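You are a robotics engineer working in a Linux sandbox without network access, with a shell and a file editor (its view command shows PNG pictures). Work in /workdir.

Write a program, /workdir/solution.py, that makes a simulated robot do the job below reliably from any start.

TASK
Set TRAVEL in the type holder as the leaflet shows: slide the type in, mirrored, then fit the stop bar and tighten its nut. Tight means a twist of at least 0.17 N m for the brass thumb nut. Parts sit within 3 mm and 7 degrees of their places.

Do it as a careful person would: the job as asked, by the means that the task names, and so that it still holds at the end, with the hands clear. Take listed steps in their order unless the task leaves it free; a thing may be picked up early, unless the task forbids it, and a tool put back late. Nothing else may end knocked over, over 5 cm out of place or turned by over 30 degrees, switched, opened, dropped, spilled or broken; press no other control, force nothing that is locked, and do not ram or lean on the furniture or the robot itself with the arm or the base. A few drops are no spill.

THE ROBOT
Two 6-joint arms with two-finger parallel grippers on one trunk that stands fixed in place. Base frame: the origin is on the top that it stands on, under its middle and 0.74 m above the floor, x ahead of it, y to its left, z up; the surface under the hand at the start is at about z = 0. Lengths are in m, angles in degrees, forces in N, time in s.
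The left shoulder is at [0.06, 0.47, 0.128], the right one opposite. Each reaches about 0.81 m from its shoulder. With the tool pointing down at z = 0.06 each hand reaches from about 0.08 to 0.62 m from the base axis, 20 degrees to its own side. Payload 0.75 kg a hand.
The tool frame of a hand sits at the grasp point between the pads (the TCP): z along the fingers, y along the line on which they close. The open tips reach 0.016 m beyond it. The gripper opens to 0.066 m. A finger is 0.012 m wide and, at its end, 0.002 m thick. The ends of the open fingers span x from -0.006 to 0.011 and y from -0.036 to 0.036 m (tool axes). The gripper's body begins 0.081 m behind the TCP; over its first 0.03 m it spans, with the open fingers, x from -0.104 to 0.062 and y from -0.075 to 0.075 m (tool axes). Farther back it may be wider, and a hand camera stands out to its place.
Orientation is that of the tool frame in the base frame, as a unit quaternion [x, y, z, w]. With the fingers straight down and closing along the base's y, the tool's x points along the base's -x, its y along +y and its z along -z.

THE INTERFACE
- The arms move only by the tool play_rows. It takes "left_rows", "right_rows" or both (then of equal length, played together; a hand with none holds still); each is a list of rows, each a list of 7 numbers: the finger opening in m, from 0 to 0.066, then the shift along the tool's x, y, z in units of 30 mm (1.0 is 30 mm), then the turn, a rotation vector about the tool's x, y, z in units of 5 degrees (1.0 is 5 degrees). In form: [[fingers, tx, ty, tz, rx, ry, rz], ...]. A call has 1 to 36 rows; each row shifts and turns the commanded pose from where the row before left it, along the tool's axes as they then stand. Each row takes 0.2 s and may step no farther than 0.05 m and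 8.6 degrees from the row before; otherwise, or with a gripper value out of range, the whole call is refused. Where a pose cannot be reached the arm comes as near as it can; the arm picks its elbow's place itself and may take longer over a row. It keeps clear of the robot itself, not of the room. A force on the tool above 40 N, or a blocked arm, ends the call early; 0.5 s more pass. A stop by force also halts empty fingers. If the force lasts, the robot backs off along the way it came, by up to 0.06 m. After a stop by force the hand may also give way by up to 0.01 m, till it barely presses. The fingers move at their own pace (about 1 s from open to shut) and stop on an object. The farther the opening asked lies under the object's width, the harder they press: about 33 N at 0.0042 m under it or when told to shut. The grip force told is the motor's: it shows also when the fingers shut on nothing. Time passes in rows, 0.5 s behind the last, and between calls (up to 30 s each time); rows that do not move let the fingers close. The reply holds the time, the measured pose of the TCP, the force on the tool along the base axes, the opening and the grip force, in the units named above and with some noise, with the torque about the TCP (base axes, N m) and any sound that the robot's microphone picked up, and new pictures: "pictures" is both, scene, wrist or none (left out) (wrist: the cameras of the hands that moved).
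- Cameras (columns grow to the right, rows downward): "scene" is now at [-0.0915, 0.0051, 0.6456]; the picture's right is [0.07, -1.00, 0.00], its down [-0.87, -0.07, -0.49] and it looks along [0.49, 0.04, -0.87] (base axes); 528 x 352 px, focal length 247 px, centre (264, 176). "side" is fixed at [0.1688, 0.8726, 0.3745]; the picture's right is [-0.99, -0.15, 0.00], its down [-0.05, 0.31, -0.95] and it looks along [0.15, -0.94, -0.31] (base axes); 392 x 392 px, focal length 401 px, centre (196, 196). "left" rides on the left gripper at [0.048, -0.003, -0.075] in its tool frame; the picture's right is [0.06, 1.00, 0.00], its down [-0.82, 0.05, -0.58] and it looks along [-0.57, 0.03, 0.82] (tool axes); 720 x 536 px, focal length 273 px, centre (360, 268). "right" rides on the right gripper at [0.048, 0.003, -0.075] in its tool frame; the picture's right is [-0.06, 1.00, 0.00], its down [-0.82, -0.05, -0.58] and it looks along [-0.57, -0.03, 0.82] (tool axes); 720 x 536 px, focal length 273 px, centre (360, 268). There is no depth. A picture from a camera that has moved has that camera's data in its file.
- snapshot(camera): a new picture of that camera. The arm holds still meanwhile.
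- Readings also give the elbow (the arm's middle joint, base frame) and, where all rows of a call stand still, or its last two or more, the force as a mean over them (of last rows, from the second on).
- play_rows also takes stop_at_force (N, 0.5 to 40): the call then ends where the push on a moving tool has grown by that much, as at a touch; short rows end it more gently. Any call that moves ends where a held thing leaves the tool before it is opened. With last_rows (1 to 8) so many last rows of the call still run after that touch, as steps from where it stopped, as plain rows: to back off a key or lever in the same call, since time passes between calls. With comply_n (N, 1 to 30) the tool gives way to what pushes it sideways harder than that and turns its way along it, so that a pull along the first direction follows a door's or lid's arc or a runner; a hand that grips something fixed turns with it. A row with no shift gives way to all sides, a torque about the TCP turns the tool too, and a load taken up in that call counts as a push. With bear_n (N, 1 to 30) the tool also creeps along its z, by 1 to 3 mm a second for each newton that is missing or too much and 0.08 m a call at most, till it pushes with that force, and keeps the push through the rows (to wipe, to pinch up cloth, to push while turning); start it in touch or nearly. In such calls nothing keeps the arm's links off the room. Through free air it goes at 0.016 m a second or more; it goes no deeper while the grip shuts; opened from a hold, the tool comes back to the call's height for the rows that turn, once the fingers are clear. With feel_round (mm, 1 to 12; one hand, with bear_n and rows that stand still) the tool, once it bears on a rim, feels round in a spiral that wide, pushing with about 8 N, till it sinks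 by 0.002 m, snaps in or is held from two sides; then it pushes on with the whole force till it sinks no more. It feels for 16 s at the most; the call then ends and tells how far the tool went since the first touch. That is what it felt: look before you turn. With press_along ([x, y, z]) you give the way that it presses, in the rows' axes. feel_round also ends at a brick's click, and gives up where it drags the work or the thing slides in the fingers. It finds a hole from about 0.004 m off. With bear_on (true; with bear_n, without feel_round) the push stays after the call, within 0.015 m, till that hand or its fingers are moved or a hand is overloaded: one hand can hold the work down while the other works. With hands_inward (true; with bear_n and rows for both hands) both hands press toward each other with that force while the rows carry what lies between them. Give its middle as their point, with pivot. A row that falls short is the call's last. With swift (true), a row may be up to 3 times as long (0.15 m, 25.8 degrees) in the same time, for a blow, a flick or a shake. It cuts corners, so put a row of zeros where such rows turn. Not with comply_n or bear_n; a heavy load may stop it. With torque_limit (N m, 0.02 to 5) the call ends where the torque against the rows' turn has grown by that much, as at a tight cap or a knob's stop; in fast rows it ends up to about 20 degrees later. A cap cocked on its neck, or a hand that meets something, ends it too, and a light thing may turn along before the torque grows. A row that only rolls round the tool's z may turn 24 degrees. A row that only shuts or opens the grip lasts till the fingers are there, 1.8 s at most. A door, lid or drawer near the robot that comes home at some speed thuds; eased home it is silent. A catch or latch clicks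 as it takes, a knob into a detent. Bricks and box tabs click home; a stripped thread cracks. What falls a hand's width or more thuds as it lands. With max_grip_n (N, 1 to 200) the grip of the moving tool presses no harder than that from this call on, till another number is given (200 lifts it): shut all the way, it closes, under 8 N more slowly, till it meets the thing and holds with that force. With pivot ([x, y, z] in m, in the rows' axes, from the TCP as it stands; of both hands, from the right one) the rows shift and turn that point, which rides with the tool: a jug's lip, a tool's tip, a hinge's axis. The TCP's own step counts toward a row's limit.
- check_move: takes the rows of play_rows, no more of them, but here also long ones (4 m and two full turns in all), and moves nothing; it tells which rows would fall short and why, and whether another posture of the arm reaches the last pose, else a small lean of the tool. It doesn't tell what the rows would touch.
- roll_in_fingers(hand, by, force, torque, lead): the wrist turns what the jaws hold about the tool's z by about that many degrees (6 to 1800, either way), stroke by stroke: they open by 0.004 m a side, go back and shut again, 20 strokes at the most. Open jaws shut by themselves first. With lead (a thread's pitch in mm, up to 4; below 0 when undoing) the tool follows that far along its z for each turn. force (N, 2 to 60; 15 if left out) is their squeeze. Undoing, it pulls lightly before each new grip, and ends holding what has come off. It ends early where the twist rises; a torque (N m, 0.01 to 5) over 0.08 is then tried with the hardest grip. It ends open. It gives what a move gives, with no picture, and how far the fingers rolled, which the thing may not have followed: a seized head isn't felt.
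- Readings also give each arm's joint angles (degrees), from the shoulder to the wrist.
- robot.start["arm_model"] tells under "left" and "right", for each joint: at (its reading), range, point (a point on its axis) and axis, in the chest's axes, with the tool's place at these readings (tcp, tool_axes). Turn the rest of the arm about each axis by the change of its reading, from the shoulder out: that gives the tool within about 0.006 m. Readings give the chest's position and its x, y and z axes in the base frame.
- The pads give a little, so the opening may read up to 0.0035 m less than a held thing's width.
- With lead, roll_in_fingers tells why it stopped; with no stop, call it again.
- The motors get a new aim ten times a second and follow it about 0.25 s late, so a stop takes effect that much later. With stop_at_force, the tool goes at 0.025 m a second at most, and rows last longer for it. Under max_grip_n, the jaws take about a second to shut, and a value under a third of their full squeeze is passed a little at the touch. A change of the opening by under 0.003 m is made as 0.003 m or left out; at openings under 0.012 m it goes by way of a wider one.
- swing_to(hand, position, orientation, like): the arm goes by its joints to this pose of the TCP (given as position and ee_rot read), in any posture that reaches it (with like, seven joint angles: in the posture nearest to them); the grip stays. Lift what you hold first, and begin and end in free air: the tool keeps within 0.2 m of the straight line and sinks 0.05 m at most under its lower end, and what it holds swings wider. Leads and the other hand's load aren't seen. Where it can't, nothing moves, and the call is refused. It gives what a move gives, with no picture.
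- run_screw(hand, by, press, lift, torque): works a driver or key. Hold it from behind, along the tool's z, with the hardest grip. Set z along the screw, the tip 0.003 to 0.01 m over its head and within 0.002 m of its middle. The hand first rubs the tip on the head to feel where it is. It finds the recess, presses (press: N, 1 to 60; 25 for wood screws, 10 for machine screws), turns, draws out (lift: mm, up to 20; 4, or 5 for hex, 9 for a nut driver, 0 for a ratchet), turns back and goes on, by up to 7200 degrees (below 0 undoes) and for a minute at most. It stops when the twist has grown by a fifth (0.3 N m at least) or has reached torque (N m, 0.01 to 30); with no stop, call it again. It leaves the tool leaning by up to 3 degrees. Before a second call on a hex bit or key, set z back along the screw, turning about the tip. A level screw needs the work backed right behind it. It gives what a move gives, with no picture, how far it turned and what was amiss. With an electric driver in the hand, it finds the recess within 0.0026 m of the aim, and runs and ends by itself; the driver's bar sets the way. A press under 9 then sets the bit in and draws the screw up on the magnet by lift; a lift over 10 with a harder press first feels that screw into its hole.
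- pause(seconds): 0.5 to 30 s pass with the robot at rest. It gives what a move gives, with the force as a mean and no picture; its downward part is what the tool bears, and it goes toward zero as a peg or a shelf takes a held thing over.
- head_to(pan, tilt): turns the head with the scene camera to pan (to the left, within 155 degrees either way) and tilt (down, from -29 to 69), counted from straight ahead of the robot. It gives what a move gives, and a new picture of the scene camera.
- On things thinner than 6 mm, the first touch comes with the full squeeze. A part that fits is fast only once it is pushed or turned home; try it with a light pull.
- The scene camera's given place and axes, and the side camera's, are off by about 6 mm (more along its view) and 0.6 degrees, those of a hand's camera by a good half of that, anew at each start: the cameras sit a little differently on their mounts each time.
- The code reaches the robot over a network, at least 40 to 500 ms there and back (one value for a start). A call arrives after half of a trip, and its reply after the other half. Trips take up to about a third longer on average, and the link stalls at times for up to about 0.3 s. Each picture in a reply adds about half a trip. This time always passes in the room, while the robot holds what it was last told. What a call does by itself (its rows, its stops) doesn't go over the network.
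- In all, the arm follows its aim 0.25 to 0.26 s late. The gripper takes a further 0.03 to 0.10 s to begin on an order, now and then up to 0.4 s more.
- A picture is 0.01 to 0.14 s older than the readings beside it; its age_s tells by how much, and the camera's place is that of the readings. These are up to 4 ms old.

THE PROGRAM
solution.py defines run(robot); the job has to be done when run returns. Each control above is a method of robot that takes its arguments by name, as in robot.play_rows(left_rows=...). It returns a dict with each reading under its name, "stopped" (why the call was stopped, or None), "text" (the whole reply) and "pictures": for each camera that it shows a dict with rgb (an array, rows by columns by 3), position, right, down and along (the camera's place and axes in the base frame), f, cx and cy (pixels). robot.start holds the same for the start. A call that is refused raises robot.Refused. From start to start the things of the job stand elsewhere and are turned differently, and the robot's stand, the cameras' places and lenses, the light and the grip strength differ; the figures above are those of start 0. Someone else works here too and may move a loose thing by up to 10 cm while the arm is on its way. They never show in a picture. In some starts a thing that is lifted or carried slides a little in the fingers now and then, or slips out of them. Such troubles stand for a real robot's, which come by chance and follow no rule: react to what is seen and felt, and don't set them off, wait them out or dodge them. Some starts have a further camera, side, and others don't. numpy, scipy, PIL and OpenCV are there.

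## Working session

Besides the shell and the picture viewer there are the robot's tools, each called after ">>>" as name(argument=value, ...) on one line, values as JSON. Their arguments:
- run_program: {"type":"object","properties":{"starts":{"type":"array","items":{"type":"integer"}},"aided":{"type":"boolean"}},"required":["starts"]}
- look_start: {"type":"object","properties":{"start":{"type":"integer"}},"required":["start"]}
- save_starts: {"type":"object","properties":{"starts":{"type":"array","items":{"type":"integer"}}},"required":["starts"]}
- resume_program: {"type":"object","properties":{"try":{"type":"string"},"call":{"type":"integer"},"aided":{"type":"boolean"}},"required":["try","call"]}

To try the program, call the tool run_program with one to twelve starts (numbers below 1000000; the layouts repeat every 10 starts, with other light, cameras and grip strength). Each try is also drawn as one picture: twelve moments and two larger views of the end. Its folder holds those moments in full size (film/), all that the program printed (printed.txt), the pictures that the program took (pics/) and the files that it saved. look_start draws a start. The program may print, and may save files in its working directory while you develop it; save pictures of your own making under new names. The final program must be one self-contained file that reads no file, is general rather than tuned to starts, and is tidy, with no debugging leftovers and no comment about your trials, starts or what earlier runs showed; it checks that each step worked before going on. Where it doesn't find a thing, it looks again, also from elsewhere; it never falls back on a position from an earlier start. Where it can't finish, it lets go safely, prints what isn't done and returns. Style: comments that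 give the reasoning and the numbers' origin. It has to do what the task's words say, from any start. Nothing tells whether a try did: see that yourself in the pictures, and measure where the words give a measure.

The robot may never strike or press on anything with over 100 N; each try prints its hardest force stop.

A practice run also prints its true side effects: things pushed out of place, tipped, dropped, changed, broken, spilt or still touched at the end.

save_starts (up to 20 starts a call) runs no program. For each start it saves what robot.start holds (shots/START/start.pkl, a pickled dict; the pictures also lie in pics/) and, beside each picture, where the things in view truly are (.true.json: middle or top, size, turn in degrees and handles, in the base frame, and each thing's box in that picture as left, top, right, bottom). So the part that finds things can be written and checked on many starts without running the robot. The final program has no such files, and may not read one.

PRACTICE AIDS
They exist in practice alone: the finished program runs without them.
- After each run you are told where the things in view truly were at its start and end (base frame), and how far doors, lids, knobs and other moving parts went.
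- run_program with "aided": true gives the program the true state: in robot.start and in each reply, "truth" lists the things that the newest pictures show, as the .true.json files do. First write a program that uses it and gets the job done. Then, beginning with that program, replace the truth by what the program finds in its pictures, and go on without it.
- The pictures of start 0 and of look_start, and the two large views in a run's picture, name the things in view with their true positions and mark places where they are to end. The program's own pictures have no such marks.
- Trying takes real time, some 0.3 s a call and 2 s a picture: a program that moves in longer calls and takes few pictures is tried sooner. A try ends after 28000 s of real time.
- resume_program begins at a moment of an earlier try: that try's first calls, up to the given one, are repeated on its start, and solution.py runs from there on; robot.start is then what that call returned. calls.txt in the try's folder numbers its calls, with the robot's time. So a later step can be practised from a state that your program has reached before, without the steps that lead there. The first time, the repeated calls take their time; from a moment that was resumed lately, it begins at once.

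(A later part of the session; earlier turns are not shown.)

View /workdir/v/a.png

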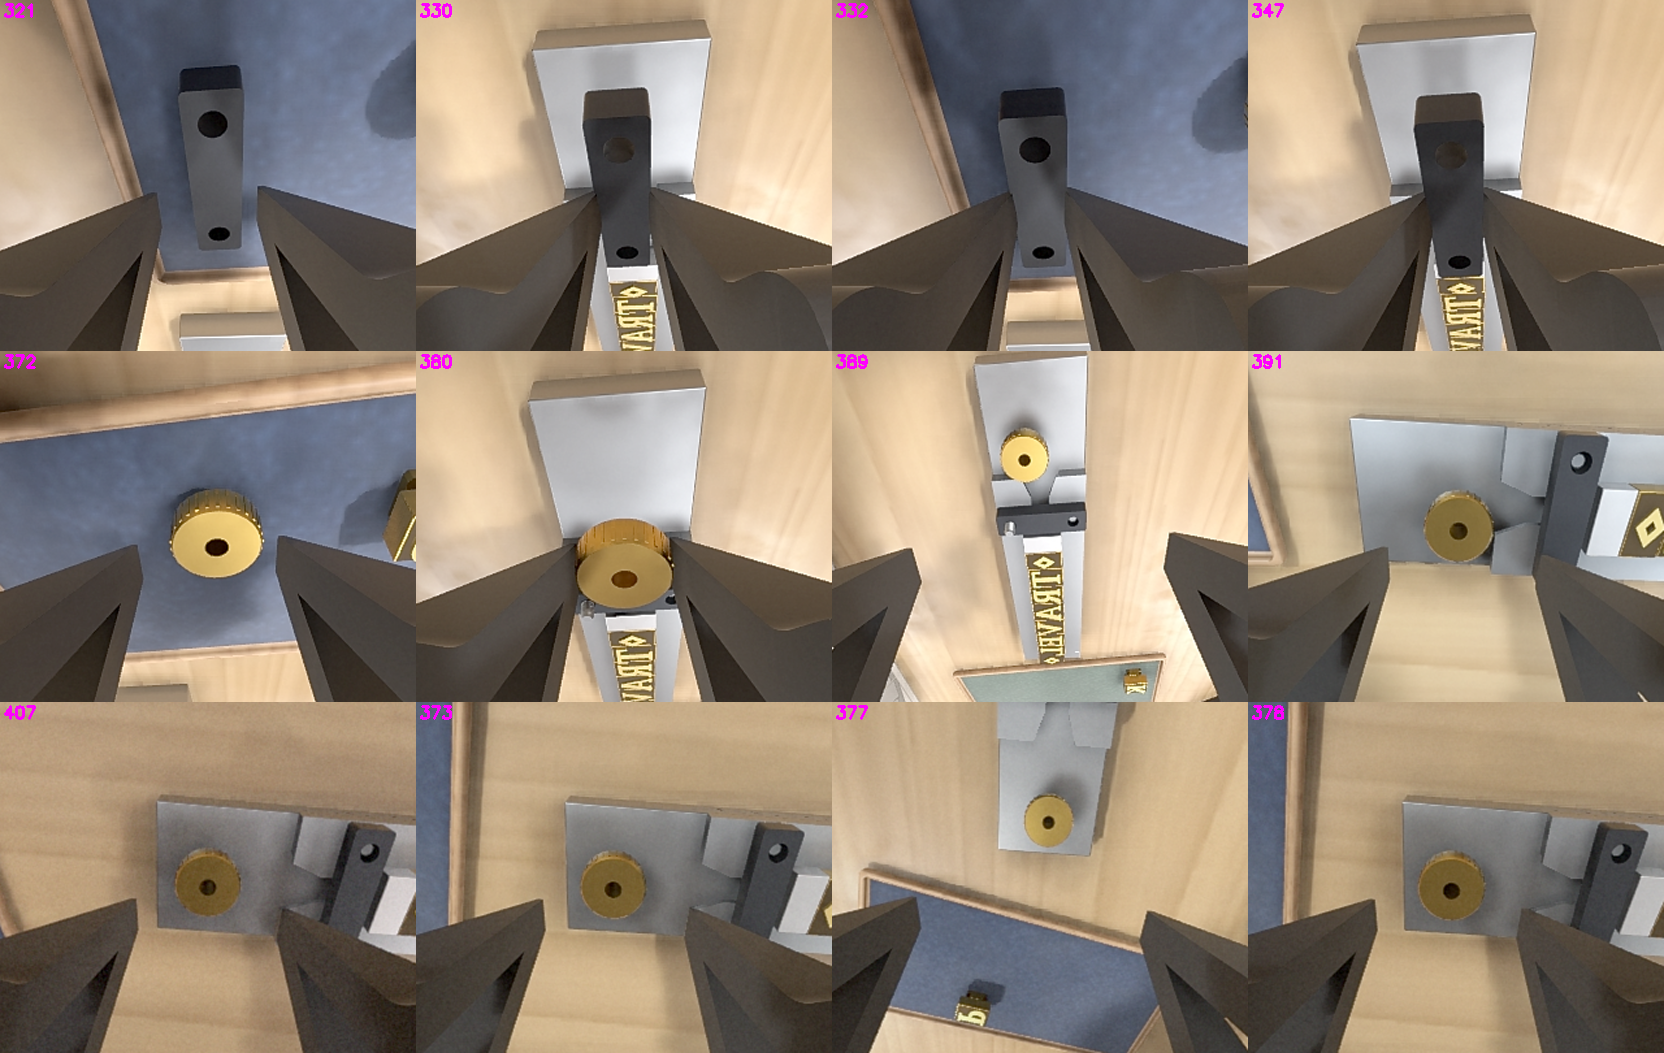

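```bash
cd /workdir && ls && wc -l src/* && cat build.sh && cat src/10_base.py src/20_arm.py
```

```text
__pycache__
an1.py
an2.pkl
an2.py
an3.py
an3b.py
an4.py
an5.py
an6.py
ba0.py
build.sh
exp
fakearm.py
g1.py
g2.py
gl.pkl
hf.py
kin.py
lag.py
lag2.py
lag3.py
lag4.py
lag5.py
lay.py
lib_tmp.py
logs.py
mkresume.py
mont.py
pics
po.pkl
runs
shots
show.py
solution.py
src
start0
summ.py
t1.py
t10.py
t11.py
t12.py
t13.py
t14.py
t15.py
t16.py
t17.py
t18.py
t19.py
t2.py
t20.py
t3.py
t4.py
t5.py
t6.py
t7.py
t8.py
t9.py
v
   60 src/10_base.py
  242 src/20_arm.py
  169 src/30_edges.py
  135 src/40_models.py
  179 src/50_parts.py
  468 src/60_job.py
 1253 total
#!/bin/bash
# usage: build.sh [dev files...]
cd /workdir; cat src/*.py "$@" > solution.py; python -m py_compile solution.py && wc -l solution.py
import cv2
import numpy as np
from scipy.ndimage import map_coordinates
from scipy.spatial.transform import Rotation


class Trouble(Exception):
    """A step did not work; the text says what was seen."""


# ---------------------------------------------------------------- geometry
# Poses are 4 x 4 matrices. Lengths are in mm and angles in degrees, except
# joint angles and rotation vectors, which are in radians.

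inv = np.linalg.inv
norm = np.linalg.norm


def motion(shift=(0, 0, 0), turn=(0, 0, 0)):
    pose = np.eye(4)
    pose[:3, :3] = cv2.Rodrigues(np.array(turn, float))[0]
    pose[:3, 3] = shift
    return pose


def at(x=0.0, y=0.0, z=0.0, yaw=0.0):
    return motion((x, y, z), (0, 0, np.radians(yaw)))


def down(x=0.0, y=0.0, z=0.0, yaw=0.0, lean=0.0):
    """Fingertips at a point, pointing down and, by lean, forward along the yaw."""
    return at(x, y, z, yaw) @ motion(turn=(0, np.radians(180 - lean), 0))


def moved(pose, points):
    return np.asarray(points, float) @ pose[:3, :3].T + pose[:3, 3]


def turn_of(pose):
    return Rotation.from_matrix(pose[:3, :3]).as_rotvec()


def gap(pose, goal):
    """Shift and turn, along the base axes, that take pose to goal."""
    return np.r_[goal[:3, 3] - pose[:3, 3], turn_of(goal @ inv(pose))]


def yaw_of(pose):
    """Heading, read off the y axis, which a leaning tool keeps level."""
    return np.degrees(np.arctan2(-pose[0, 1], pose[1, 1]))


def tilt_of(pose):
    return np.degrees(np.arccos(np.clip(pose[2, 2], -1, 1)))


def wrapped(angle, period=360):
    return (angle + period / 2) % period - period / 2


# -------------------------------------------------------------------- arms

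TIP = np.array([3.0, 0, 16])    # the middle between the fingertips, from the TCP
OPEN = 66.0
JOINTS = [0, 1, 3, 4, 5, 6]     # the third joint of the readings is a dummy
LEAST_TURN = np.radians([0.03, 0.03, 0.04, 0.06, 0.06, 0.15])   # smaller turns are worth under 0.3 mm

# What the readings do not show, and how large it may be: an offset of each joint,
# sag of four joints per mm of lever, a shift of the arm and the camera's seat.
OFFSET, SAG, SHIFT, SEAT = slice(0, 6), slice(6, 10), slice(10, 13), slice(13, 19)
SAGGING = [1, 2, 3, 4]
ERROR_SIGMA = np.r_[np.radians([1, 0.7, 1, 3, 3, 3]), [1.5e-5] * 4, [3] * 3,
                    [3] * 3, [np.radians(0.3)] * 3]

# The cameras' seats as the task gives them, moved from the TCP to the fingertips.
CAMERA_SEAT = {
    "left": motion((48, -3, -75) - TIP, np.radians([-28.09, -26.46, 83.61])),
    "right": motion((48, 3, -75) - TIP, np.radians([-26.87, -28.54, 90.21])),
}


class Lag:
    """Foretells how far the joints of an arm come to rest from their aims, from its last moves
    (a Gaussian process). A joint's way is 1 or -1 as it last turned, and 0 if it stood still."""

    def __init__(self, chain):
        self.chain = chain
        self.q, self.way, self.extra, self.weights = np.zeros((4, 0, 6))

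    def typical(self, q, way):
        """Sag and friction as the readings of both arms showed them. At the shoulder
        both grow with the hand's lever, here in units of 100 mm."""
        lever = -self.chain(q)[1][2, 1] / 100
        sag, friction = [0, 0.33 * lever - 0.8, -0.1, 0, 0.2, 0], [0.32, 0.15 * lever, 0.5, 0.15, 0.15, 0.3]
        return np.radians(sag - way * friction)

    def kinship(self, q, way, index):
        """Moves are akin by posture, by way and by time. The spreads, in degrees, are those
        that foretold logged moves best."""
        near = np.exp(-((q[:, None, 1:] - self.q[:, 1:]) ** 2).sum(2) / (2 * np.radians(24) ** 2))
        recent = np.exp(-np.abs(index[:, None] - np.arange(len(self.q))) / 3)
        same = way.T[:, :, None] * self.way.T[:, None]
        return 0.4 ** 2 + 0.1 ** 2 * same + near * (0.22 ** 2 + 0.08 ** 2 * same) + recent * 0.13 ** 2 * (1 + same)

    def learn(self, q, way, lag):
        extra = lag - self.typical(q, way)
        self.q, self.way, self.extra = (np.vstack([old[-150:], new]) for old, new in
                                        ((self.q, q), (self.way, way), (self.extra, extra)))
        noise = np.where(self.way.T == 0, 10, 0.1)[:, None] ** 2 * np.eye(len(self.q))
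        kinship = self.kinship(self.q, self.way, np.arange(len(self.q)))
        self.weights = np.linalg.solve(kinship + noise, self.extra.T[..., None])[..., 0].T

    def expected(self, q, way):
        kinship = self.kinship(q[None], way[None], np.array([len(self.q)]))[:, 0].T
        return self.typical(q, way) + (kinship * self.weights).sum(0)


class Arm:
    """One arm, steered by the true pose of the point between its fingertips."""

    def __init__(self, robot, side):
        self.robot, self.side = robot, side
        model = robot.start["arm_model"][side]
        chest = np.array(robot.start["chest position"])
        self.zero = np.radians(model["at"])[JOINTS]
        self.limits = np.radians(model["range"])[JOINTS]
        self.points = 1000 * (np.array(model["point"])[JOINTS] + chest)
        axes = np.array(model["axis"])[JOINTS]
        self.axes = axes / norm(axes, axis=1)[:, None]
        turn = Rotation.from_matrix(np.array(model["tool_axes"]).T).as_rotvec()
        self.zero_pose = motion(1000 * (model["tcp"] + chest), turn)
        self.roll_way = np.r_[np.zeros(5), np.sign(self.axes[5] @ self.zero_pose[:3, 2])]
        self.error = np.zeros(len(ERROR_SIGMA))
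        self.frame = np.eye(4)      # takes this arm's base frame to the one that both arms share
        self.read(robot.start)
        self.aim = self.q.copy()
        self.opening = self.width
        self.lag = Lag(self.chain)

    def chain(self, q):
        """TCP pose and Jacobian of the arm as drawn."""
        link, axes, points = np.eye(4), [], []
        for axis, point, angle in zip(self.axes, self.points, q - self.zero):
            axes.append(link[:3, :3] @ axis)
            points.append(moved(link, point))
            step = motion(turn=axis * angle)
            step[:3, 3] = point - step[:3, :3] @ point
            link = link @ step
        pose = link @ self.zero_pose
        return pose, np.vstack([np.cross(axes, pose[:3, 3] - np.array(points)).T, np.array(axes).T])

    def true_chain(self, q, error=None):
        """Fingertip pose and Jacobian with the hidden errors allowed for."""
        error = self.error if error is None else error
        bent = q + error[OFFSET]
        bent[SAGGING] -= error[SAG] * self.chain(q)[1][2, SAGGING]
        pose, jacobian = self.chain(bent)
        jacobian[:3] += np.cross(jacobian[3:].T, pose[:3, :3] @ TIP).T
        return self.frame @ motion(error[SHIFT]) @ pose @ motion(TIP), jacobian

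    def seat(self, error=None):
        seat = (self.error if error is None else error)[SEAT]
        return motion(seat[:3]) @ CAMERA_SEAT[self.side] @ motion(turn=seat[3:])

    @property
    def pose(self):
        return self.true_chain(self.q)[0]

    def solve(self, chain, goal, q):
        """Joint angles near q that bring chain to goal, or None."""
        weight = np.r_[1, 1, 1, 200, 200, 200]      # the hand is some 200 mm long
        for _ in range(40):
            pose, jacobian = chain(q)
            miss, jacobian = gap(pose, goal) * weight, jacobian * weight[:, None]
            if norm(miss) < 0.02:
                return q
            step = np.linalg.solve(jacobian.T @ jacobian + np.eye(6), jacobian.T @ miss)
            q = q + step * min(1, 0.3 / np.abs(step).max())
        return None

    def joints_for(self, goal, q=None):
        """Joint angles for a true pose, well inside the limits, or None."""
        q = self.solve(self.true_chain, goal, self.q if q is None else q)
        if q is None:
            return None
        q = np.r_[q[:5], wrapped(q[5], 2 * np.pi)]
        margin = np.radians([4, 4, 20, 4, 4, 4])    # a stretched elbow is soft and wayward
        return q if np.all((q > self.limits[:, 0] + margin) & (q < self.limits[:, 1] - margin)) else None

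    def read(self, reply):
        turn = Rotation.from_quat(reply[self.side + "_ee_rot"]).as_rotvec()
        pose = motion(1000 * np.array(reply[self.side + "_position"]), turn)
        coarse = np.radians(reply[self.side + "_joint angles"])[JOINTS]
        fine = self.solve(self.chain, pose, coarse)     # the pose is told with more digits
        self.q = coarse if fine is None else fine
        self.width = 1000 * reply[self.side + "_width"]
        self.reply = reply

    def play(self, aims, rest=1, picture=False, **options):
        """Run through joint aims; the rows are the steps between their TCP poses."""
        opening = float(np.clip(self.opening, 0, OPEN)) / 1000
        rows, last = [], self.chain(self.aim)[0]
        for aim in aims:
            pose = self.chain(aim)[0]
            step = inv(last) @ pose
            rows.append([opening, *(step[:3, 3] / 30).tolist(), *(np.degrees(turn_of(step)) / 5).tolist()])
            last = pose
        rows += [[opening, 0, 0, 0, 0, 0, 0]] * rest
        for first in range(0, len(rows), 36):
            pictures = "wrist" if picture and first + 36 >= len(rows) else "none"
            try:
                self.read(self.robot.play_rows(**{self.side + "_rows": rows[first:first + 36]},
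                                               pictures=pictures, **options))
            except self.robot.Refused as refusal:
                self.aim = aims[min(first, len(aims)) - 1] if first else self.aim
                raise Trouble("a move of the %s arm was refused: %s" % (self.side, refusal))
            if self.reply["stopped"] or "out of reach" in self.reply["text"]:
                self.aim = self.q.copy()
                return False
        if len(aims):
            self.aim = aims[-1]
        return True

    def plan(self, start, goal, q, pace):
        """Joint angles along a straight line that eases in and out, or None."""
        def heading(pose):
            # The wrist cannot roll through the direction that faces the shoulder.
            away = np.degrees(np.arctan2(*(pose[1::-1, 3] - self.points[0, 1::-1])))
            return away + wrapped(yaw_of(pose) - away)

        yaws = heading(start), heading(goal)
        first, last = (motion(turn=turn_of(at(yaw=-yaw) @ pose)) for yaw, pose in zip(yaws, (start, goal)))
        tilt = turn_of(inv(first) @ last)
        shift = goal[:3, 3] - start[:3, 3]
        # Easing makes the middle rows 1.57 times the mean; 8.6 degrees a row is the limit.
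        count = int(max(norm(shift) / pace, np.hypot(yaws[1] - yaws[0], np.degrees(norm(tilt))) / 4.5)) + 1
        path = []
        for part in (1 - np.cos(np.pi * np.arange(1, count + 1) / count)) / 2:
            pose = at(*(start[:3, 3] + part * shift), yaws[0] + part * (yaws[1] - yaws[0]))
            q = self.joints_for(pose @ first @ motion(turn=part * tilt), q)
            if q is None:
                return None
            path.append(q)
        return path

    def move(self, *goals, pace=20, touching=False, **options):
        """Go through true poses, at a mean of pace mm a row. Each joint's aim leads by its
        lag, so that the hand follows the line even where a joint turns back. Tells whether it
        got through, which only a torque limit may prevent."""
        start, path = self.pose, [self.q]
        for goal in goals:
            leg = self.plan(start, goal, path[-1], pace)
            if leg is None:
                raise Trouble("the %s hand cannot reach %s" % (self.side, np.round(goal[:3, 3])))
            start, path = goal, path + leg
        aims, held, way = [], self.q.copy(), np.zeros(6)
        for q in path[1:]:
            moves = np.abs(q - held) > LEAST_TURN
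            way[moves], held[moves] = np.sign(q - held)[moves], q[moves]
            aims.append(held - self.lag.expected(q, way))
        if not self.play(aims, **options):
            if "torque_limit" in options:
                return False
            raise Trouble("the %s arm was stopped: %s" % (self.side, self.reply["stopped"] or "out of reach"))
        if not touching:
            # A joint that stuck, though it was to turn a little, lags by more than it shows.
            stuck = (np.abs(self.q - path[0]) < np.radians(0.04)) & (np.ptp(path, axis=0) < np.radians(0.5))
            self.lag.learn(self.q, way, self.q - self.aim - way * stuck * np.radians(0.1))
        return True

    def settle(self, goal, within=0.6, tries=8):
        """Correct until the fingertips are that near to goal, or twice that in height."""
        for _ in range(tries):
            miss = gap(self.pose, goal)
            if norm(miss[:3] * (1, 1, 0.5)) < within and np.degrees(norm(miss[3:])) < 0.3 + within / 2:
                break
            self.move(goal, pace=2, rest=0)
        if _ == tries - 1: note("      settle", _, gap(self.pose, goal)[:3], np.degrees(gap(self.pose, goal)[3:]))  # DEV

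    def roll(self, angle, pace=8, **options):
        """Turn the wrist alone, clockwise as seen from behind it; tells whether it got through."""
        steps = np.linspace(0, np.radians(angle), int(np.ceil(abs(angle) / pace)) + 1)[1:]
        return self.play([self.aim + step * self.roll_way for step in steps], **options)

    def twist(self):
        """The torque with which the wrist turns clockwise, its own friction included, in N m."""
        return -self.chain(self.q)[0][:3, 2] @ self.reply[self.side + "_wrist_torque"]

    def relax(self):
        """Stop pressing on whatever the hand touches."""
        self.move(self.pose, touching=True)

    def set_fingers(self, opening, rest=4, **options):
        self.opening = opening
        self.play([], rest=rest, **options)

    def look(self):
        if self.side not in self.reply["pictures"]:
            self.reply["pictures"] = self.robot.snapshot(camera=self.side)["pictures"]
        return Shot(self)
```

```bash
cd /workdir && cat src/30_edges.py src/40_models.py
```

```text
# ---------------------------------------------------------------- pictures

WARM, LIGHT = 0, 1      # the two layers of a shot in which edges are sought
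ANY_STEP, DARKER = (0, 0), (0, -0.3)    # how the layers change across an edge, going outward


class Shot:
    """A hand camera's picture with the arm's state at that time."""

    def __init__(self, arm):
        picture = arm.reply["pictures"][arm.side]
        self.arm, self.q, self.width, self.rgb = arm, arm.q, arm.width, picture["rgb"]
        self.focal = picture["f"]
        self.centre = np.array([picture["cx"], picture["cy"]]) - 0.5
        self.size = np.array(self.rgb.shape[1::-1])
        soft = cv2.GaussianBlur(self.rgb.astype(np.float32), (0, 0), 0.7)
        red, blue = soft[..., 0], soft[..., 2]
        self.colours = [red + 8, blue + 8, soft.mean(2) + 8]
        # Both layers are ratios, so that they change little with light and shade.
        self.layers = [(red - blue) / (red + blue + 16), np.log(self.colours[2])]
        self.hidden = np.zeros(red.shape, np.uint8)
        for side in (-1, 1):
            for bulk in FINGER_BULK:
                self.hide((bulk + (0, self.width / 2, 0)) * (1, side, 1), inv(arm.seat()))

    def camera(self, error=None):
        return self.arm.true_chain(self.q, error)[0] @ self.arm.seat(error)

    def project(self, points):
        return points[..., :2] / np.maximum(points[..., 2:], 1) * self.focal + self.centre

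    def hide(self, corners, to_camera):
        hull = cv2.convexHull(np.int32(self.project(moved(to_camera, corners))))
        cv2.fillConvexPoly(self.hidden, hull, 1)

    def pixel(self, image, uv):
        uv = np.clip(np.rint(uv), 0, self.size - 1).astype(int)
        return image[uv[..., 1], uv[..., 0]]

    def shows(self, uv, fingers=False):
        inside = np.all((uv > 3) & (uv < self.size - 4), axis=-1)
        return inside if fingers else inside & (self.pixel(self.hidden, uv) == 0)


def sample(image, uv):
    return map_coordinates(image, [uv[..., 1], uv[..., 0]], order=1, mode="nearest")


class Outline:
    """Points along the edges of a thing. Each has the edge's direction, the way out of the
    face that it bounds, and how much each layer is expected to rise that way. Where both
    rises are 0, any step of brightness or colour counts. Blur makes a bright face look
    larger; swell is by how many pixels it may."""

    def __init__(self, on_fingers=False, swell=0):
        self.table = np.zeros((0, 11))
        self.on_fingers, self.swell = on_fingers, swell

    points = property(lambda self: self.table[:, :3])
    along = property(lambda self: self.table[:, 3:6])
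    out = property(lambda self: self.table[:, 6:9])
    rise = property(lambda self: self.table[:, 9:])

    def line(self, start, end, out, rise, spacing):
        start, run = np.array(start, float), np.subtract(end, start)
        count = max(1, round(norm(run) / spacing))
        points = start + (0.05 + 0.9 * (np.arange(count)[:, None] + 0.5) / count) * run
        rest = np.tile(np.r_[run / norm(run), out, rise], (count, 1))
        self.table = np.vstack([self.table, np.c_[points, rest]])
        return self

    def path(self, corners, z, rise, spacing):
        """Level edges through corners, with their face on the left."""
        for (x0, y0), (x1, y1) in zip(corners, corners[1:]):
            out = np.array([y1 - y0, x0 - x1, 0]) / np.hypot(y1 - y0, x1 - x0)
            self.line((x0, y0, z), (x1, y1, z), out, rise, spacing)
        return self

    def circle(self, x, y, z, radius, rise, spacing):
        """The rim of a disc, or of a hole if the radius is below 0."""
        angles = np.linspace(0, 2 * np.pi, int(2 * np.pi * abs(radius) / spacing) + 1) * np.sign(radius)
        return self.path(list(zip(x + radius * np.cos(angles), y + radius * np.sin(angles))), z, rise, spacing)


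def seen_edges(shot, outline, to_camera):
    """Pixels of an outline's points, their outward directions, and which are in view."""
    points = moved(to_camera, outline.points)
    uv = shot.project(points)
    along = shot.project(points + 0.1 * outline.along @ to_camera[:3, :3].T) - uv
    out = shot.project(points + 0.1 * outline.out @ to_camera[:3, :3].T) - uv
    across = along[:, ::-1] * (1, -1) / (norm(along, axis=1)[:, None] + 1e-9)
    across *= np.sign((across * out).sum(1))[:, None]
    return uv, across, shot.shows(uv, outline.on_fingers) & (points[:, 2] > 20)


def find_edges(shot, outline, to_camera, reach):
    """Seeks each edge up to reach pixels to either side of where it is expected. Gives the
    points for which one was found, the pixel found and the direction across the edge."""
    uv, across, shown = seen_edges(shot, outline, to_camera)
    offsets = np.arange(-reach - 0.5, reach + 0.6, 0.5)
    grid = (uv[:, None, None] + offsets[:, None, None] * across[:, None, None]
            + np.array([-1, 0, 1])[:, None] * (across[:, ::-1] * (1, -1))[:, None, None])
    # Relative slopes, but linear in the pixels, or blur would shift an edge to its dark side.
    profiles = [sample(colour, grid).mean(2) for colour in shot.colours]
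    red, blue, light = (2 * np.gradient(p, axis=1) / p.mean(1, keepdims=True) for p in profiles)
    warm = (red - blue) / 2
    signed = outline.rise.any(1)
    slope = np.where(signed[:, None], warm * outline.rise[:, :1] + light * outline.rise[:, 1:],
                     np.hypot(light, 1.5 * warm))
    index = np.arange(len(uv))
    peak = slope[:, 1:-1].argmax(1) + 1
    before, top, after = (slope[index, peak + k] for k in (-1, 0, 1))
    offset = offsets[peak] + 0.25 * (before - after) / np.minimum(before - 2 * top + after, -1e-9)
    # Grain, felt and the wood's figure give slopes of about 0.01 a pixel.
    found = shown & (top > np.where(signed, 0.02, 0.03)) & (top >= before) & (top >= after) & (signed | (reach < 4))
    return index[found], (uv + offset[:, None] * across)[found], across[found], shown


def contrast(shot, outline, to_camera, shifts, step=3):
    """How well an outline fits at each of some shifts (camera axes), from -1 to 1."""
    _, across, _ = seen_edges(shot, outline, to_camera)
    signed = outline.rise.any(1)
    uv = shot.project(moved(to_camera, outline.points[signed]) + shifts[:, None])
    inner, outer = uv - step * across[signed], uv + step * across[signed]
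    rise = sum((shot.pixel(layer, outer) - shot.pixel(layer, inner)) * outline.rise[signed, k]
               for k, layer in enumerate(shot.layers))
    shown = shot.shows(inner, outline.on_fingers) & shot.shows(outer, outline.on_fingers)
    return ((np.clip(rise / 0.15, -1, 1) - 0.3) * shown).mean(1)


def fit(views, start, sigma, reaches=(6, 3, 2, 2), prior=None):
    """Adjusts numbers so that outlines lie on their edges. A view is (shot, outline, place),
    where place(numbers) is the pose from the outline to the camera. The numbers are
    expected within sigma of prior. Gives them and, for each view, the share of the points
    in view that have an edge within a pixel, and how many those are."""
    numbers = np.array(start, float)
    prior = numbers.copy() if prior is None else prior
    for reach in reaches:
        edges = [find_edges(shot, outline, place(numbers), reach) for shot, outline, place in views]

        def misses(values):
            return [((shot.project(moved(place(values), outline.points[index])) - uv) * across).sum(1)
                    for (shot, outline, place), (index, uv, across, _) in zip(views, edges)]

        miss = np.concatenate(misses(numbers))
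        slopes = [(np.concatenate(misses(numbers + 0.001 * nudge)) - miss) / 0.001 for nudge in np.diag(sigma)]
        swell = np.concatenate([np.full(len(edge[0]), view[1].swell) for view, edge in zip(views, edges)])
        slopes, step = np.array(slopes + [swell]).T, np.zeros(len(sigma) + 1)
        for _ in range(4):      # Cauchy weights keep wrong edges from pulling
            weighted = slopes.T / (1 + ((miss + slopes @ step) / (reach / 3)) ** 2)
            step = -np.linalg.solve(weighted @ slopes + np.eye(len(step)),
                                    weighted @ miss + np.r_[(numbers - prior) / sigma, 0])
        numbers += step[:-1] * sigma
    near = [int((np.abs(miss) < 1).sum()) for miss in misses(numbers)]
    return numbers, [(count / max(1, edge[3].sum()), count) for count, edge in zip(near, edges)]


def top_view(shot, centre, half, z, scale):
    """The shot as seen from above on the level z, half mm around centre at scale mm a pixel.
    Gives the two layers, where they are valid, and the base x and y of the rows and columns."""
    xs, ys = (c + np.arange(-h, h + 0.01, scale) for c, h in zip(centre, np.broadcast_to(half, 2)))
    grid = np.stack(np.meshgrid(xs, ys, [z], indexing="ij"), -1)[:, :, 0]
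    points = moved(inv(shot.camera()), grid)
    uv = shot.project(points).astype(np.float32)
    layers = [cv2.remap(layer, uv, None, cv2.INTER_LINEAR, borderMode=cv2.BORDER_REPLICATE)
              for layer in shot.layers]
    return layers, shot.shows(uv) & (points[..., 2] > 20), xs, ys


# ------------------------------------------------------- fingers and holder
# All sizes below were measured in hand camera pictures from several sides.

# A finger, from the middle of its tip's inner edge (tool axes, y outward). It grows
# wider and thicker toward the hand, and its inner face falls back.
FINGER_HALF, FINGER_THICK = 5.0, 1.5
FRONT_EDGE, BACK_EDGE = np.array([0.2, 0.447, -1]), np.array([-0.355, 0.096, -1])
# Corners of the blade and the base, which hide the room, with a margin of some pixels.
FINGER_BULK = [np.array([(6.5, -1, 0), (6.5, 3, 0), (-6, -1, 0), (16, 23, -42), (-25, 3, -55), (0, 25, -65)]),
               np.array([(14, 10, -38), (14, 150, -38), (-25, 3, -55), (-50, 4, -80), (-50, 150, -80)])]


def finger_outline(width):
    outline, rise = Outline(on_fingers=True), (0, 0.3)
    front, back = np.array([FINGER_HALF, width / 2, 0]), np.array([-FINGER_HALF, width / 2, 0])
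    outer = front + (0, FINGER_THICK, 0)
    for side in (-1, 1):
        mirror = 1, side, 1
        outline.line(front * mirror, back * mirror, (0, 0, 1), rise, 0.8)
        outline.line(back * mirror, (back + 25 * BACK_EDGE) * mirror, (-1, 0, 0), rise, 1.6)
        outline.line(outer * mirror, (outer + 20 * FRONT_EDGE) * mirror, (0, side, 0), rise, 1.4)
    return outline


# The holder's frame: its middle on the table, y along the channel to the closed end.
HOLDER_HALF = 27.0, 120.5
LANDING, RAILS = 13.0, 21.0     # heights of the channel's floor and of the rails beside it
MOUTH_Y, THROAT_Y, END_Y = -67.0, -54.9, 110.8
MOUTH_HALF, SLOT_HALF = 10.0, 5.4
POST_X, POST_Y = 19.0, -43.0    # the pin is at -x, the stud at +x
PIN_TOP, STUD_TOP = 28.0, 39.0


def holder_outline(free_to):
    """The rim, the posts' tops, and the channel's edges up to the y where type may hide them."""
    x, y = HOLDER_HALF
    outline, to_wood, bevelled = Outline(), (1, 0), x - 0.4
    outline.path([(-bevelled, MOUTH_Y - 6), (-bevelled, -y), (bevelled, -y), (bevelled, MOUTH_Y - 6)],
                 LANDING - 0.2, to_wood, 2.5)
    outline.path([(x, MOUTH_Y), (x, y), (-x, y), (-x, MOUTH_Y)], RAILS, to_wood, 3)
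    for side, top in ((1, STUD_TOP), (-1, PIN_TOP)):
        outline.path([(side * MOUTH_HALF, MOUTH_Y), (side * SLOT_HALF, THROAT_Y)], RAILS, ANY_STEP, 1.5)
        outline.path([(side * SLOT_HALF, THROAT_Y), (side * SLOT_HALF, free_to)], RAILS, ANY_STEP, 3)
        outline.circle(side * POST_X, POST_Y, top, 2.0, DARKER, 0.8)
    return outline.path([(SLOT_HALF, END_Y), (-SLOT_HALF, END_Y)], RAILS, ANY_STEP, 3)


HOLDER, FILLED_HOLDER = holder_outline(END_Y), holder_outline(POST_Y)


def spot_holder(shot):
    """The pose of the grey bar on the wood that has the holder's size, roughly, or None."""
    scale = 3.0
    (warm, light), valid, xs, ys = top_view(shot, (300, 100), (210, 420), RAILS - 4, scale)
    wood = np.median(warm[valid])
    steel = (warm < 0.5 * wood) & (light > np.median(light[valid]) - 1.0)   # the trays' felt is dark
    field = np.where(valid, np.where(steel, 1, -1), 0).astype(np.float32)
    x, y = np.meshgrid(*[np.arange(-50, 51) * scale] * 2, indexing="ij")
    best = 0.55, None
    for yaw in range(-60, 61, 3):
        across, along, _ = np.abs(moved(at(yaw=-yaw), np.stack([x, y, 0 * x], -1))).T.transpose(0, 2, 1)
        inside = (across < HOLDER_HALF[0]) & (along < HOLDER_HALF[1])
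        around = (across < HOLDER_HALF[0] + 20) & (along < HOLDER_HALF[1] + 20) & ~inside
        kernel = (inside / inside.sum() - around / around.sum()) / 2
        score = cv2.filter2D(field, -1, kernel.astype(np.float32), borderType=cv2.BORDER_CONSTANT)
        row, column = np.unravel_index(score.argmax(), score.shape)
        if score[row, column] > best[0]:
            best = score[row, column], at(xs[row], ys[column], 0, yaw)
    return best[1]


def nudged(pose, numbers):
    return pose @ motion(numbers[:3], numbers[3:])


def match_holder(shot, holder, span, turn):
    """The holder's pose in the camera, sought within span mm and turn degrees of holder."""
    to_camera, best = inv(shot.camera()), (-1, None)
    steps = np.arange(-span, span + 0.1, 1.5)
    shifts = np.stack(np.meshgrid(steps, steps, [0]), -1).reshape(-1, 3)
    for yaw in np.arange(-turn, turn + 0.1, 1):
        pose = holder @ at(yaw=yaw)
        scores = contrast(shot, HOLDER, to_camera @ pose, shifts @ to_camera[:3, :3].T)
        if scores.max() > best[0]:
            best = scores.max(), to_camera @ motion(shifts[scores.argmax()]) @ pose
    numbers, [(share, count)] = fit([(shot, HOLDER, lambda n: nudged(best[1], n))], np.zeros(6),
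                                    np.r_[8, 8, 8, np.radians([2, 2, 2])], (10, 6, 3, 2))
    return nudged(best[1], numbers), share, count


def match_fingers(shot):
    """The shift of the camera's seat that puts the fingertips where the shot has them."""
    arm, steps = shot.arm, np.arange(-9, 9.1, 0.5)
    shifts = np.stack(np.meshgrid(steps, steps, np.arange(-8, 8.1, 2)), -1).reshape(-1, 3)
    to_camera = inv(CAMERA_SEAT[arm.side])
    scores = contrast(shot, finger_outline(shot.width), to_camera, shifts, step=2)
    return -CAMERA_SEAT[arm.side][:3, :3] @ shifts[scores.argmax()]


def calibrate(arm, sights, holder, closely):
    """Finds the arm's hidden errors and the holder's pose from sights of the holder, each a
    shot and the holder's pose in its camera. Tells how well each shot then fits."""
    sigma = np.r_[ERROR_SIGMA, 100, 100, 1]
    numbers, count = np.r_[arm.error, 0, 0, 0], len(ERROR_SIGMA)
    seat = arm.error[SEAT][:3].copy()
    marks = [HOLDER.points[seen_edges(shot, HOLDER, pose)[2]][::10] for shot, pose in sights]

    def holder_at(values):
        return holder @ motion((*values[count:-1], 0), (0, 0, values[-1]))

    def place(shot):
        return lambda values: inv(shot.camera(values[:count])) @ holder_at(values)

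    def misses(values):
        pixels = [shot.project(moved(place(shot)(values), points)) - shot.project(moved(pose, points))
                  for (shot, pose), points in zip(sights, marks)]
        return np.concatenate([np.ravel(p) / 3 for p in pixels] + [(values[SEAT][:3] - seat) / 0.5, values / sigma])

    # First agree with the separate sights, by the pixels of the holder's outline...
    for _ in range(4):
        miss = misses(numbers)
        slopes = np.array([misses(numbers + 0.001 * nudge) - miss for nudge in np.diag(sigma)]).T / 0.001
        step = np.zeros(len(sigma))
        for _ in range(5):
            weighted = slopes.T / (1 + np.abs(miss + slopes @ step))
            step = -np.linalg.solve(weighted @ slopes, weighted @ miss)
        numbers += step * sigma
    # ...then lay the holder's and the fingers' edges on all pictures at once.
    views = [(shot, HOLDER, place(shot)) for shot, _ in sights]
    views += [(shot, finger_outline(shot.width), lambda n: inv(arm.seat(n[:count]))) for shot, _ in sights]
    numbers, quality = fit(views, numbers, sigma, (5, 3, 2, 2) if closely else (5,), prior=np.zeros(len(sigma)))
    arm.error = numbers[:count]
    return holder_at(numbers), [share for share, _ in quality]
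```

```bash
cd /workdir && cat src/50_parts.py
```

```text
# ------------------------------------------------------------------- parts
# A part's frame is the middle of its underside, with the axes that it has in the holder.

# The width of each type and the corners of its mirrored glyph (x,y in 0.1 mm, holes after "|").
GLYPHS = {
    "ornament": (14.0, "71,0 0,51 -71,0 0,-51 | 27,0 0,-19 -27,0 0,19"),
    "L": (15.4, "-95,-66 -81,-65 -73,-48 76,-47 81,-62 95,-61 95,9 79,10 77,-11 -74,-10 -73,43 -32,51 "
          "-31,68 -95,61"),
    "E": (16.0, "-95,-69 -80,-69 -76,-52 75,-50 80,-70 95,-70 95,58 42,61 42,45 71,42 74,-13 13,-12 "
          "11,22 31,25 30,39 -30,40 -31,25 -10,23 -9,-13 -74,-11 -73,47 -37,55 -37,69 -95,66"),
    "V": (18.9, "-95,9 -95,-10 75,-71 80,-85 95,-84 95,-13 81,-13 76,-28 -31,12 76,49 80,36 95,35 95,85 "
          "79,82 75,69"),
    "A": (20.3, "-95,-92 -80,-89 -74,-78 95,-21 95,17 -72,76 -80,91 -95,89 -95,11 -78,10 -74,27 -34,13 "
          "-35,-43 -74,-55 -77,-36 -95,-35 | -13,-36 -12,8 59,-15"),
    "R": (18.0, "-95,-78 -79,-78 -75,-63 75,-63 79,-80 95,-80 95,11 82,42 57,55 22,55 0,46 -14,29 -75,64 "
          "-80,80 -95,79 -95,29 -18,-9 -17,-23 -76,-24 -78,-5 -95,-5 | 2,-24 6,3 16,15 46,19 73,8 74,-24"),
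    "T": (17.1, "-95,-43 -80,-43 -75,-19 75,-19 73,-57 37,-60 37,-75 95,-75 95,75 37,75 37,60 73,57 75,20 "
          "-75,21 -80,44 -95,44"),
    "K": (20.5, "-95,92 -95,36 -9,-20 -19,-31 -75,-30 -80,-8 -95,-9 -95,-93 -79,-93 -75,-73 76,-72 80,-92 "
          "95,-93 95,-13 79,-9 76,-31 10,-31 75,33 79,22 95,23 95,78 78,78 75,59 23,10 -75,77 -80,92"),
    "P": (15.5, "-95,-65 -78,-66 -75,-49 76,-49 80,-66 95,-68 95,18 87,45 68,65 23,68 -4,59 -22,36 -24,-7 "
          "-74,-7 -79,18 -95,18 | -2,-8 3,17 23,25 63,25 75,9 76,-9"),
}


def rectangle(x, y):
    return [(x, -y), (x, y), (-x, y), (-x, -y), (x, -y)]


class Part:
    """What a kind of part looks like from above. It repeats after a turn of period degrees."""

    sure = 0.8      # the parts score over 0.85 from near by, and other things under 0.75

    def __init__(self, name, half, top, period, outline):
        self.name, self.half, self.top, self.period, self.outline = name, np.array(half), top, period, outline
        x, y = np.meshgrid(*(np.arange(1.25 - h, h - 1.2, 0.5) for h in half), indexing="ij")
        self.face = np.c_[x.ravel(), y.ravel(), np.full(x.size, top)]

    def colours(self, shot, to_camera):
        """Warmth and light of the points of the top face that show, and which those are."""
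        uv = shot.project(moved(to_camera, self.face))
        shown = shot.shows(uv)
        return sample(shot.layers[WARM], uv[shown]), sample(shot.layers[LIGHT], uv[shown]), shown


class Letter(Part):
    """A brass type: a bright glyph, raised by 2 mm over a dark face."""

    def __init__(self, name):
        width, text = GLYPHS[name]
        loops = [np.array([pair.split(",") for pair in loop.split()], float) / 10 for loop in text.split("|")]
        outline = Outline(swell=0.5)
        for loop in loops:
            outline.path([*loop, loop[0]], 21, DARKER, 0.8)
        super().__init__(name, (12, width / 2), 21, 180 if name == "ornament" else 360, outline)
        inside = [[cv2.pointPolygonTest(np.float32(loop), (x, y), True) for x, y, _ in self.face] for loop in loops]
        depth = np.min([inside[0], *-np.array(inside[1:])], axis=0)
        clear = np.abs(depth) > 0.5     # not blurred by an edge
        self.face, self.ink = self.face[clear], depth[clear] > 0

    def likeness(self, shot, to_camera):
        warm, light, shown = self.colours(shot, to_camera)
        ink = self.ink[shown]
        if shown.mean() < 0.6 or not 0 < ink.mean() < 1 or np.median(warm) < 0.08:
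            return 0
        bright = light > (np.median(light[ink]) + np.median(light[~ink])) / 2
        return 1 - 4 * np.mean(bright != ink)       # the most alike, V and a turned A, differ in a tenth


class Plain(Part):
    """A part of one colour, told by its warmth and by its light against the wood's."""

    def __init__(self, name, half, top, period, outline, warm, light):
        super().__init__(name, half, top, period, outline)
        self.warm, self.light = warm, light

    def likeness(self, shot, to_camera):
        warm, light, shown = self.colours(shot, to_camera)
        if shown.mean() < 0.6:
            return 0
        light = light - np.percentile(shot.layers[LIGHT][::8, ::8], 85)
        return float(self.warm[0] < np.median(warm) < self.warm[1] and self.light[0] < np.median(light) < self.light[1])


def bar_outline():
    outline = Outline().path(rectangle(27, 7), 10, ANY_STEP, 1.2)
    return outline.circle(POST_X, 0, 10, -3.25, ANY_STEP, 0.6).circle(-POST_X, 0, 10, -3.25, ANY_STEP, 0.6)


LETTERS = {name: Letter(name) for name in GLYPHS}
SPACER = Plain("spacer", (12, 6), 19, 180, Outline().path(rectangle(11.8, 5.8), 19, ANY_STEP, 0.8),
               warm=(-0.12, 0.16), light=(-0.8, 2))
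BAR = Plain("stop bar", (27, 7), 10, 180, bar_outline(), warm=(-0.12, 0.16), light=(-4, -0.7))
NUT = Plain("thumb nut", (12, 12), 16, 1,
            Outline().circle(0, 0, 16, 12, ANY_STEP, 1.5).circle(0, 0, 16, -3.1, DARKER, 0.5),
            warm=(0.22, 1), light=(-2.5, 2))

STANDING = np.r_[3, 3, 3, np.radians([0.3, 0.3, 5])]    # how far a spotted pose may be off
HANGING = np.r_[3, 3, 3, np.radians([3, 6, 5])]


def spot(shot, part, centre, half, floor, yaws=None, count=4):
    """Likely poses of a part that stands on the level floor near centre, best first."""
    z = floor + part.top
    scale = float(np.clip(1.3 * (shot.camera()[2, 3] - z) / shot.focal, 0.5, 1.0))
    radius = norm(part.outline.points[:, :2], axis=1).max()
    layers, valid, xs, ys = top_view(shot, centre, np.add(half, radius), z, scale)
    valid = cv2.erode(valid.astype(np.uint8), np.ones((3, 3)))
    # Slopes as complex numbers, capped so that a faint edge counts nearly as a bold one.
    # Squared, they lose their sign and keep their direction.
    warm, light = (np.dot(np.stack(np.gradient(cv2.GaussianBlur(layer, (0, 0), 0.7)), -1), (1, 1j)) * valid
                   for layer in layers)
    signed = light / np.sqrt(np.abs(light) ** 2 + 0.04 ** 2)
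    either = (light ** 2 + 2 * warm ** 2) / (np.abs(light) ** 2 + 2 * np.abs(warm) ** 2 + 0.02 ** 2)
    rise, size = np.sign(part.outline.rise[:, 1]), int(radius / scale) + 1
    if yaws is None:
        yaws = np.arange(0, part.period, 100 / radius)      # the outline moves by 1.7 mm a step
    scores = np.zeros((len(yaws), *valid.shape), np.float32)
    for score, yaw in zip(scores, yaws):
        cells = np.rint(moved(at(yaw=yaw), part.outline.points)[:, :2] / scale).astype(int) + size
        out = moved(at(yaw=yaw), part.outline.out)[:, :2] @ (1, 1j)
        for field, weights in ((signed, out * rise), (either, out ** 2 * (rise == 0))):
            for take in (np.real, np.imag) if weights.any() else ():
                kernel = np.zeros((2 * size + 1,) * 2, np.float32)
                np.add.at(kernel, tuple(cells.T), take(weights) / len(cells))
                score += cv2.filter2D(np.float32(take(field)), -1, kernel, borderType=cv2.BORDER_CONSTANT)
    best, poses = scores.max(0), []
    best[np.abs(xs - centre[0]) > np.broadcast_to(half, 2)[0]] = 0
    best[:, np.abs(ys - centre[1]) > np.broadcast_to(half, 2)[1]] = 0
    while len(poses) < count and best.max() > 0.25:
        row, column = np.unravel_index(best.argmax(), best.shape)
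        poses.append(at(xs[row], ys[column], floor, yaws[scores[:, row, column].argmax()]))
        cv2.circle(best, (int(column), int(row)), int(3 / scale), 0, -1)
    return poses


def examine(shot, part, pose, sigma=STANDING):
    """Lays a part's outline on the shot. Gives its pose, the share of its edges that fit,
    and how like the part its face looks there, both from 0 to 1."""
    to_camera = inv(shot.camera()) @ pose @ at(z=part.top)
    numbers, [(share, count)] = fit([(shot, part.outline, lambda n: nudged(to_camera, n) @ at(z=-part.top))],
                                    np.zeros(6), sigma, (3, 2, 2))
    to_camera = nudged(to_camera, numbers) @ at(z=-part.top)
    if count < 0.2 * len(part.outline.points):
        return pose, 0, 0
    return shot.camera() @ to_camera, share, part.likeness(shot, to_camera)


def find(shot, part, centre, half, floor, count=4):
    """Poses near centre, at any yaw, that look like the part, with their scores, best first."""
    found = [examine(shot, part, pose) for pose in spot(shot, part, centre, half, floor, None, count)]
    return sorted(((min(share, likeness), pose) for pose, share, likeness in found), key=lambda pair: -pair[0])


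def identify(shot, part, centre, half, floor):
    """As find, but only what surely is that part and no other letter."""
    found = [(score, pose) for score, pose in find(shot, part, centre, half, floor) if score > part.sure]
    rivals = [letter for letter in LETTERS.values() if letter is not part and isinstance(part, Letter)]
    return [(score, pose) for score, pose in found
            if all(other < score for rival in rivals for other, _ in find(shot, rival, pose[:2, 3], 3, floor, 1))]


def track(shot, part, pose, sigma=STANDING):
    """The exact pose of a known part that is near pose, or None. Only its edges are asked
    for, since the fingers cast shadows on its face."""
    yaws = yaw_of(pose) + (np.arange(-16, 17, 4) if part.period > 1 else np.zeros(1))
    guesses = [pose] + spot(shot, part, pose[:2, 3], 6, pose[2, 3], yaws, 3)
    seen, share, _ = max((examine(shot, part, guess, sigma) for guess in guesses), key=lambda result: result[1])
    note("      track", part.name, (inv(pose) @ seen)[:3, 3], np.degrees(turn_of(inv(pose) @ seen)), round(share, 2))  # DEV
    return seen if share > 0.7 else None


def facing(pose, like, part):
    """Of the poses in which a part looks the same as in pose, the one turned most like another."""
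    turn = wrapped(yaw_of(pose) - yaw_of(like))
    return pose @ at(yaw=wrapped(turn, part.period) - turn)
```

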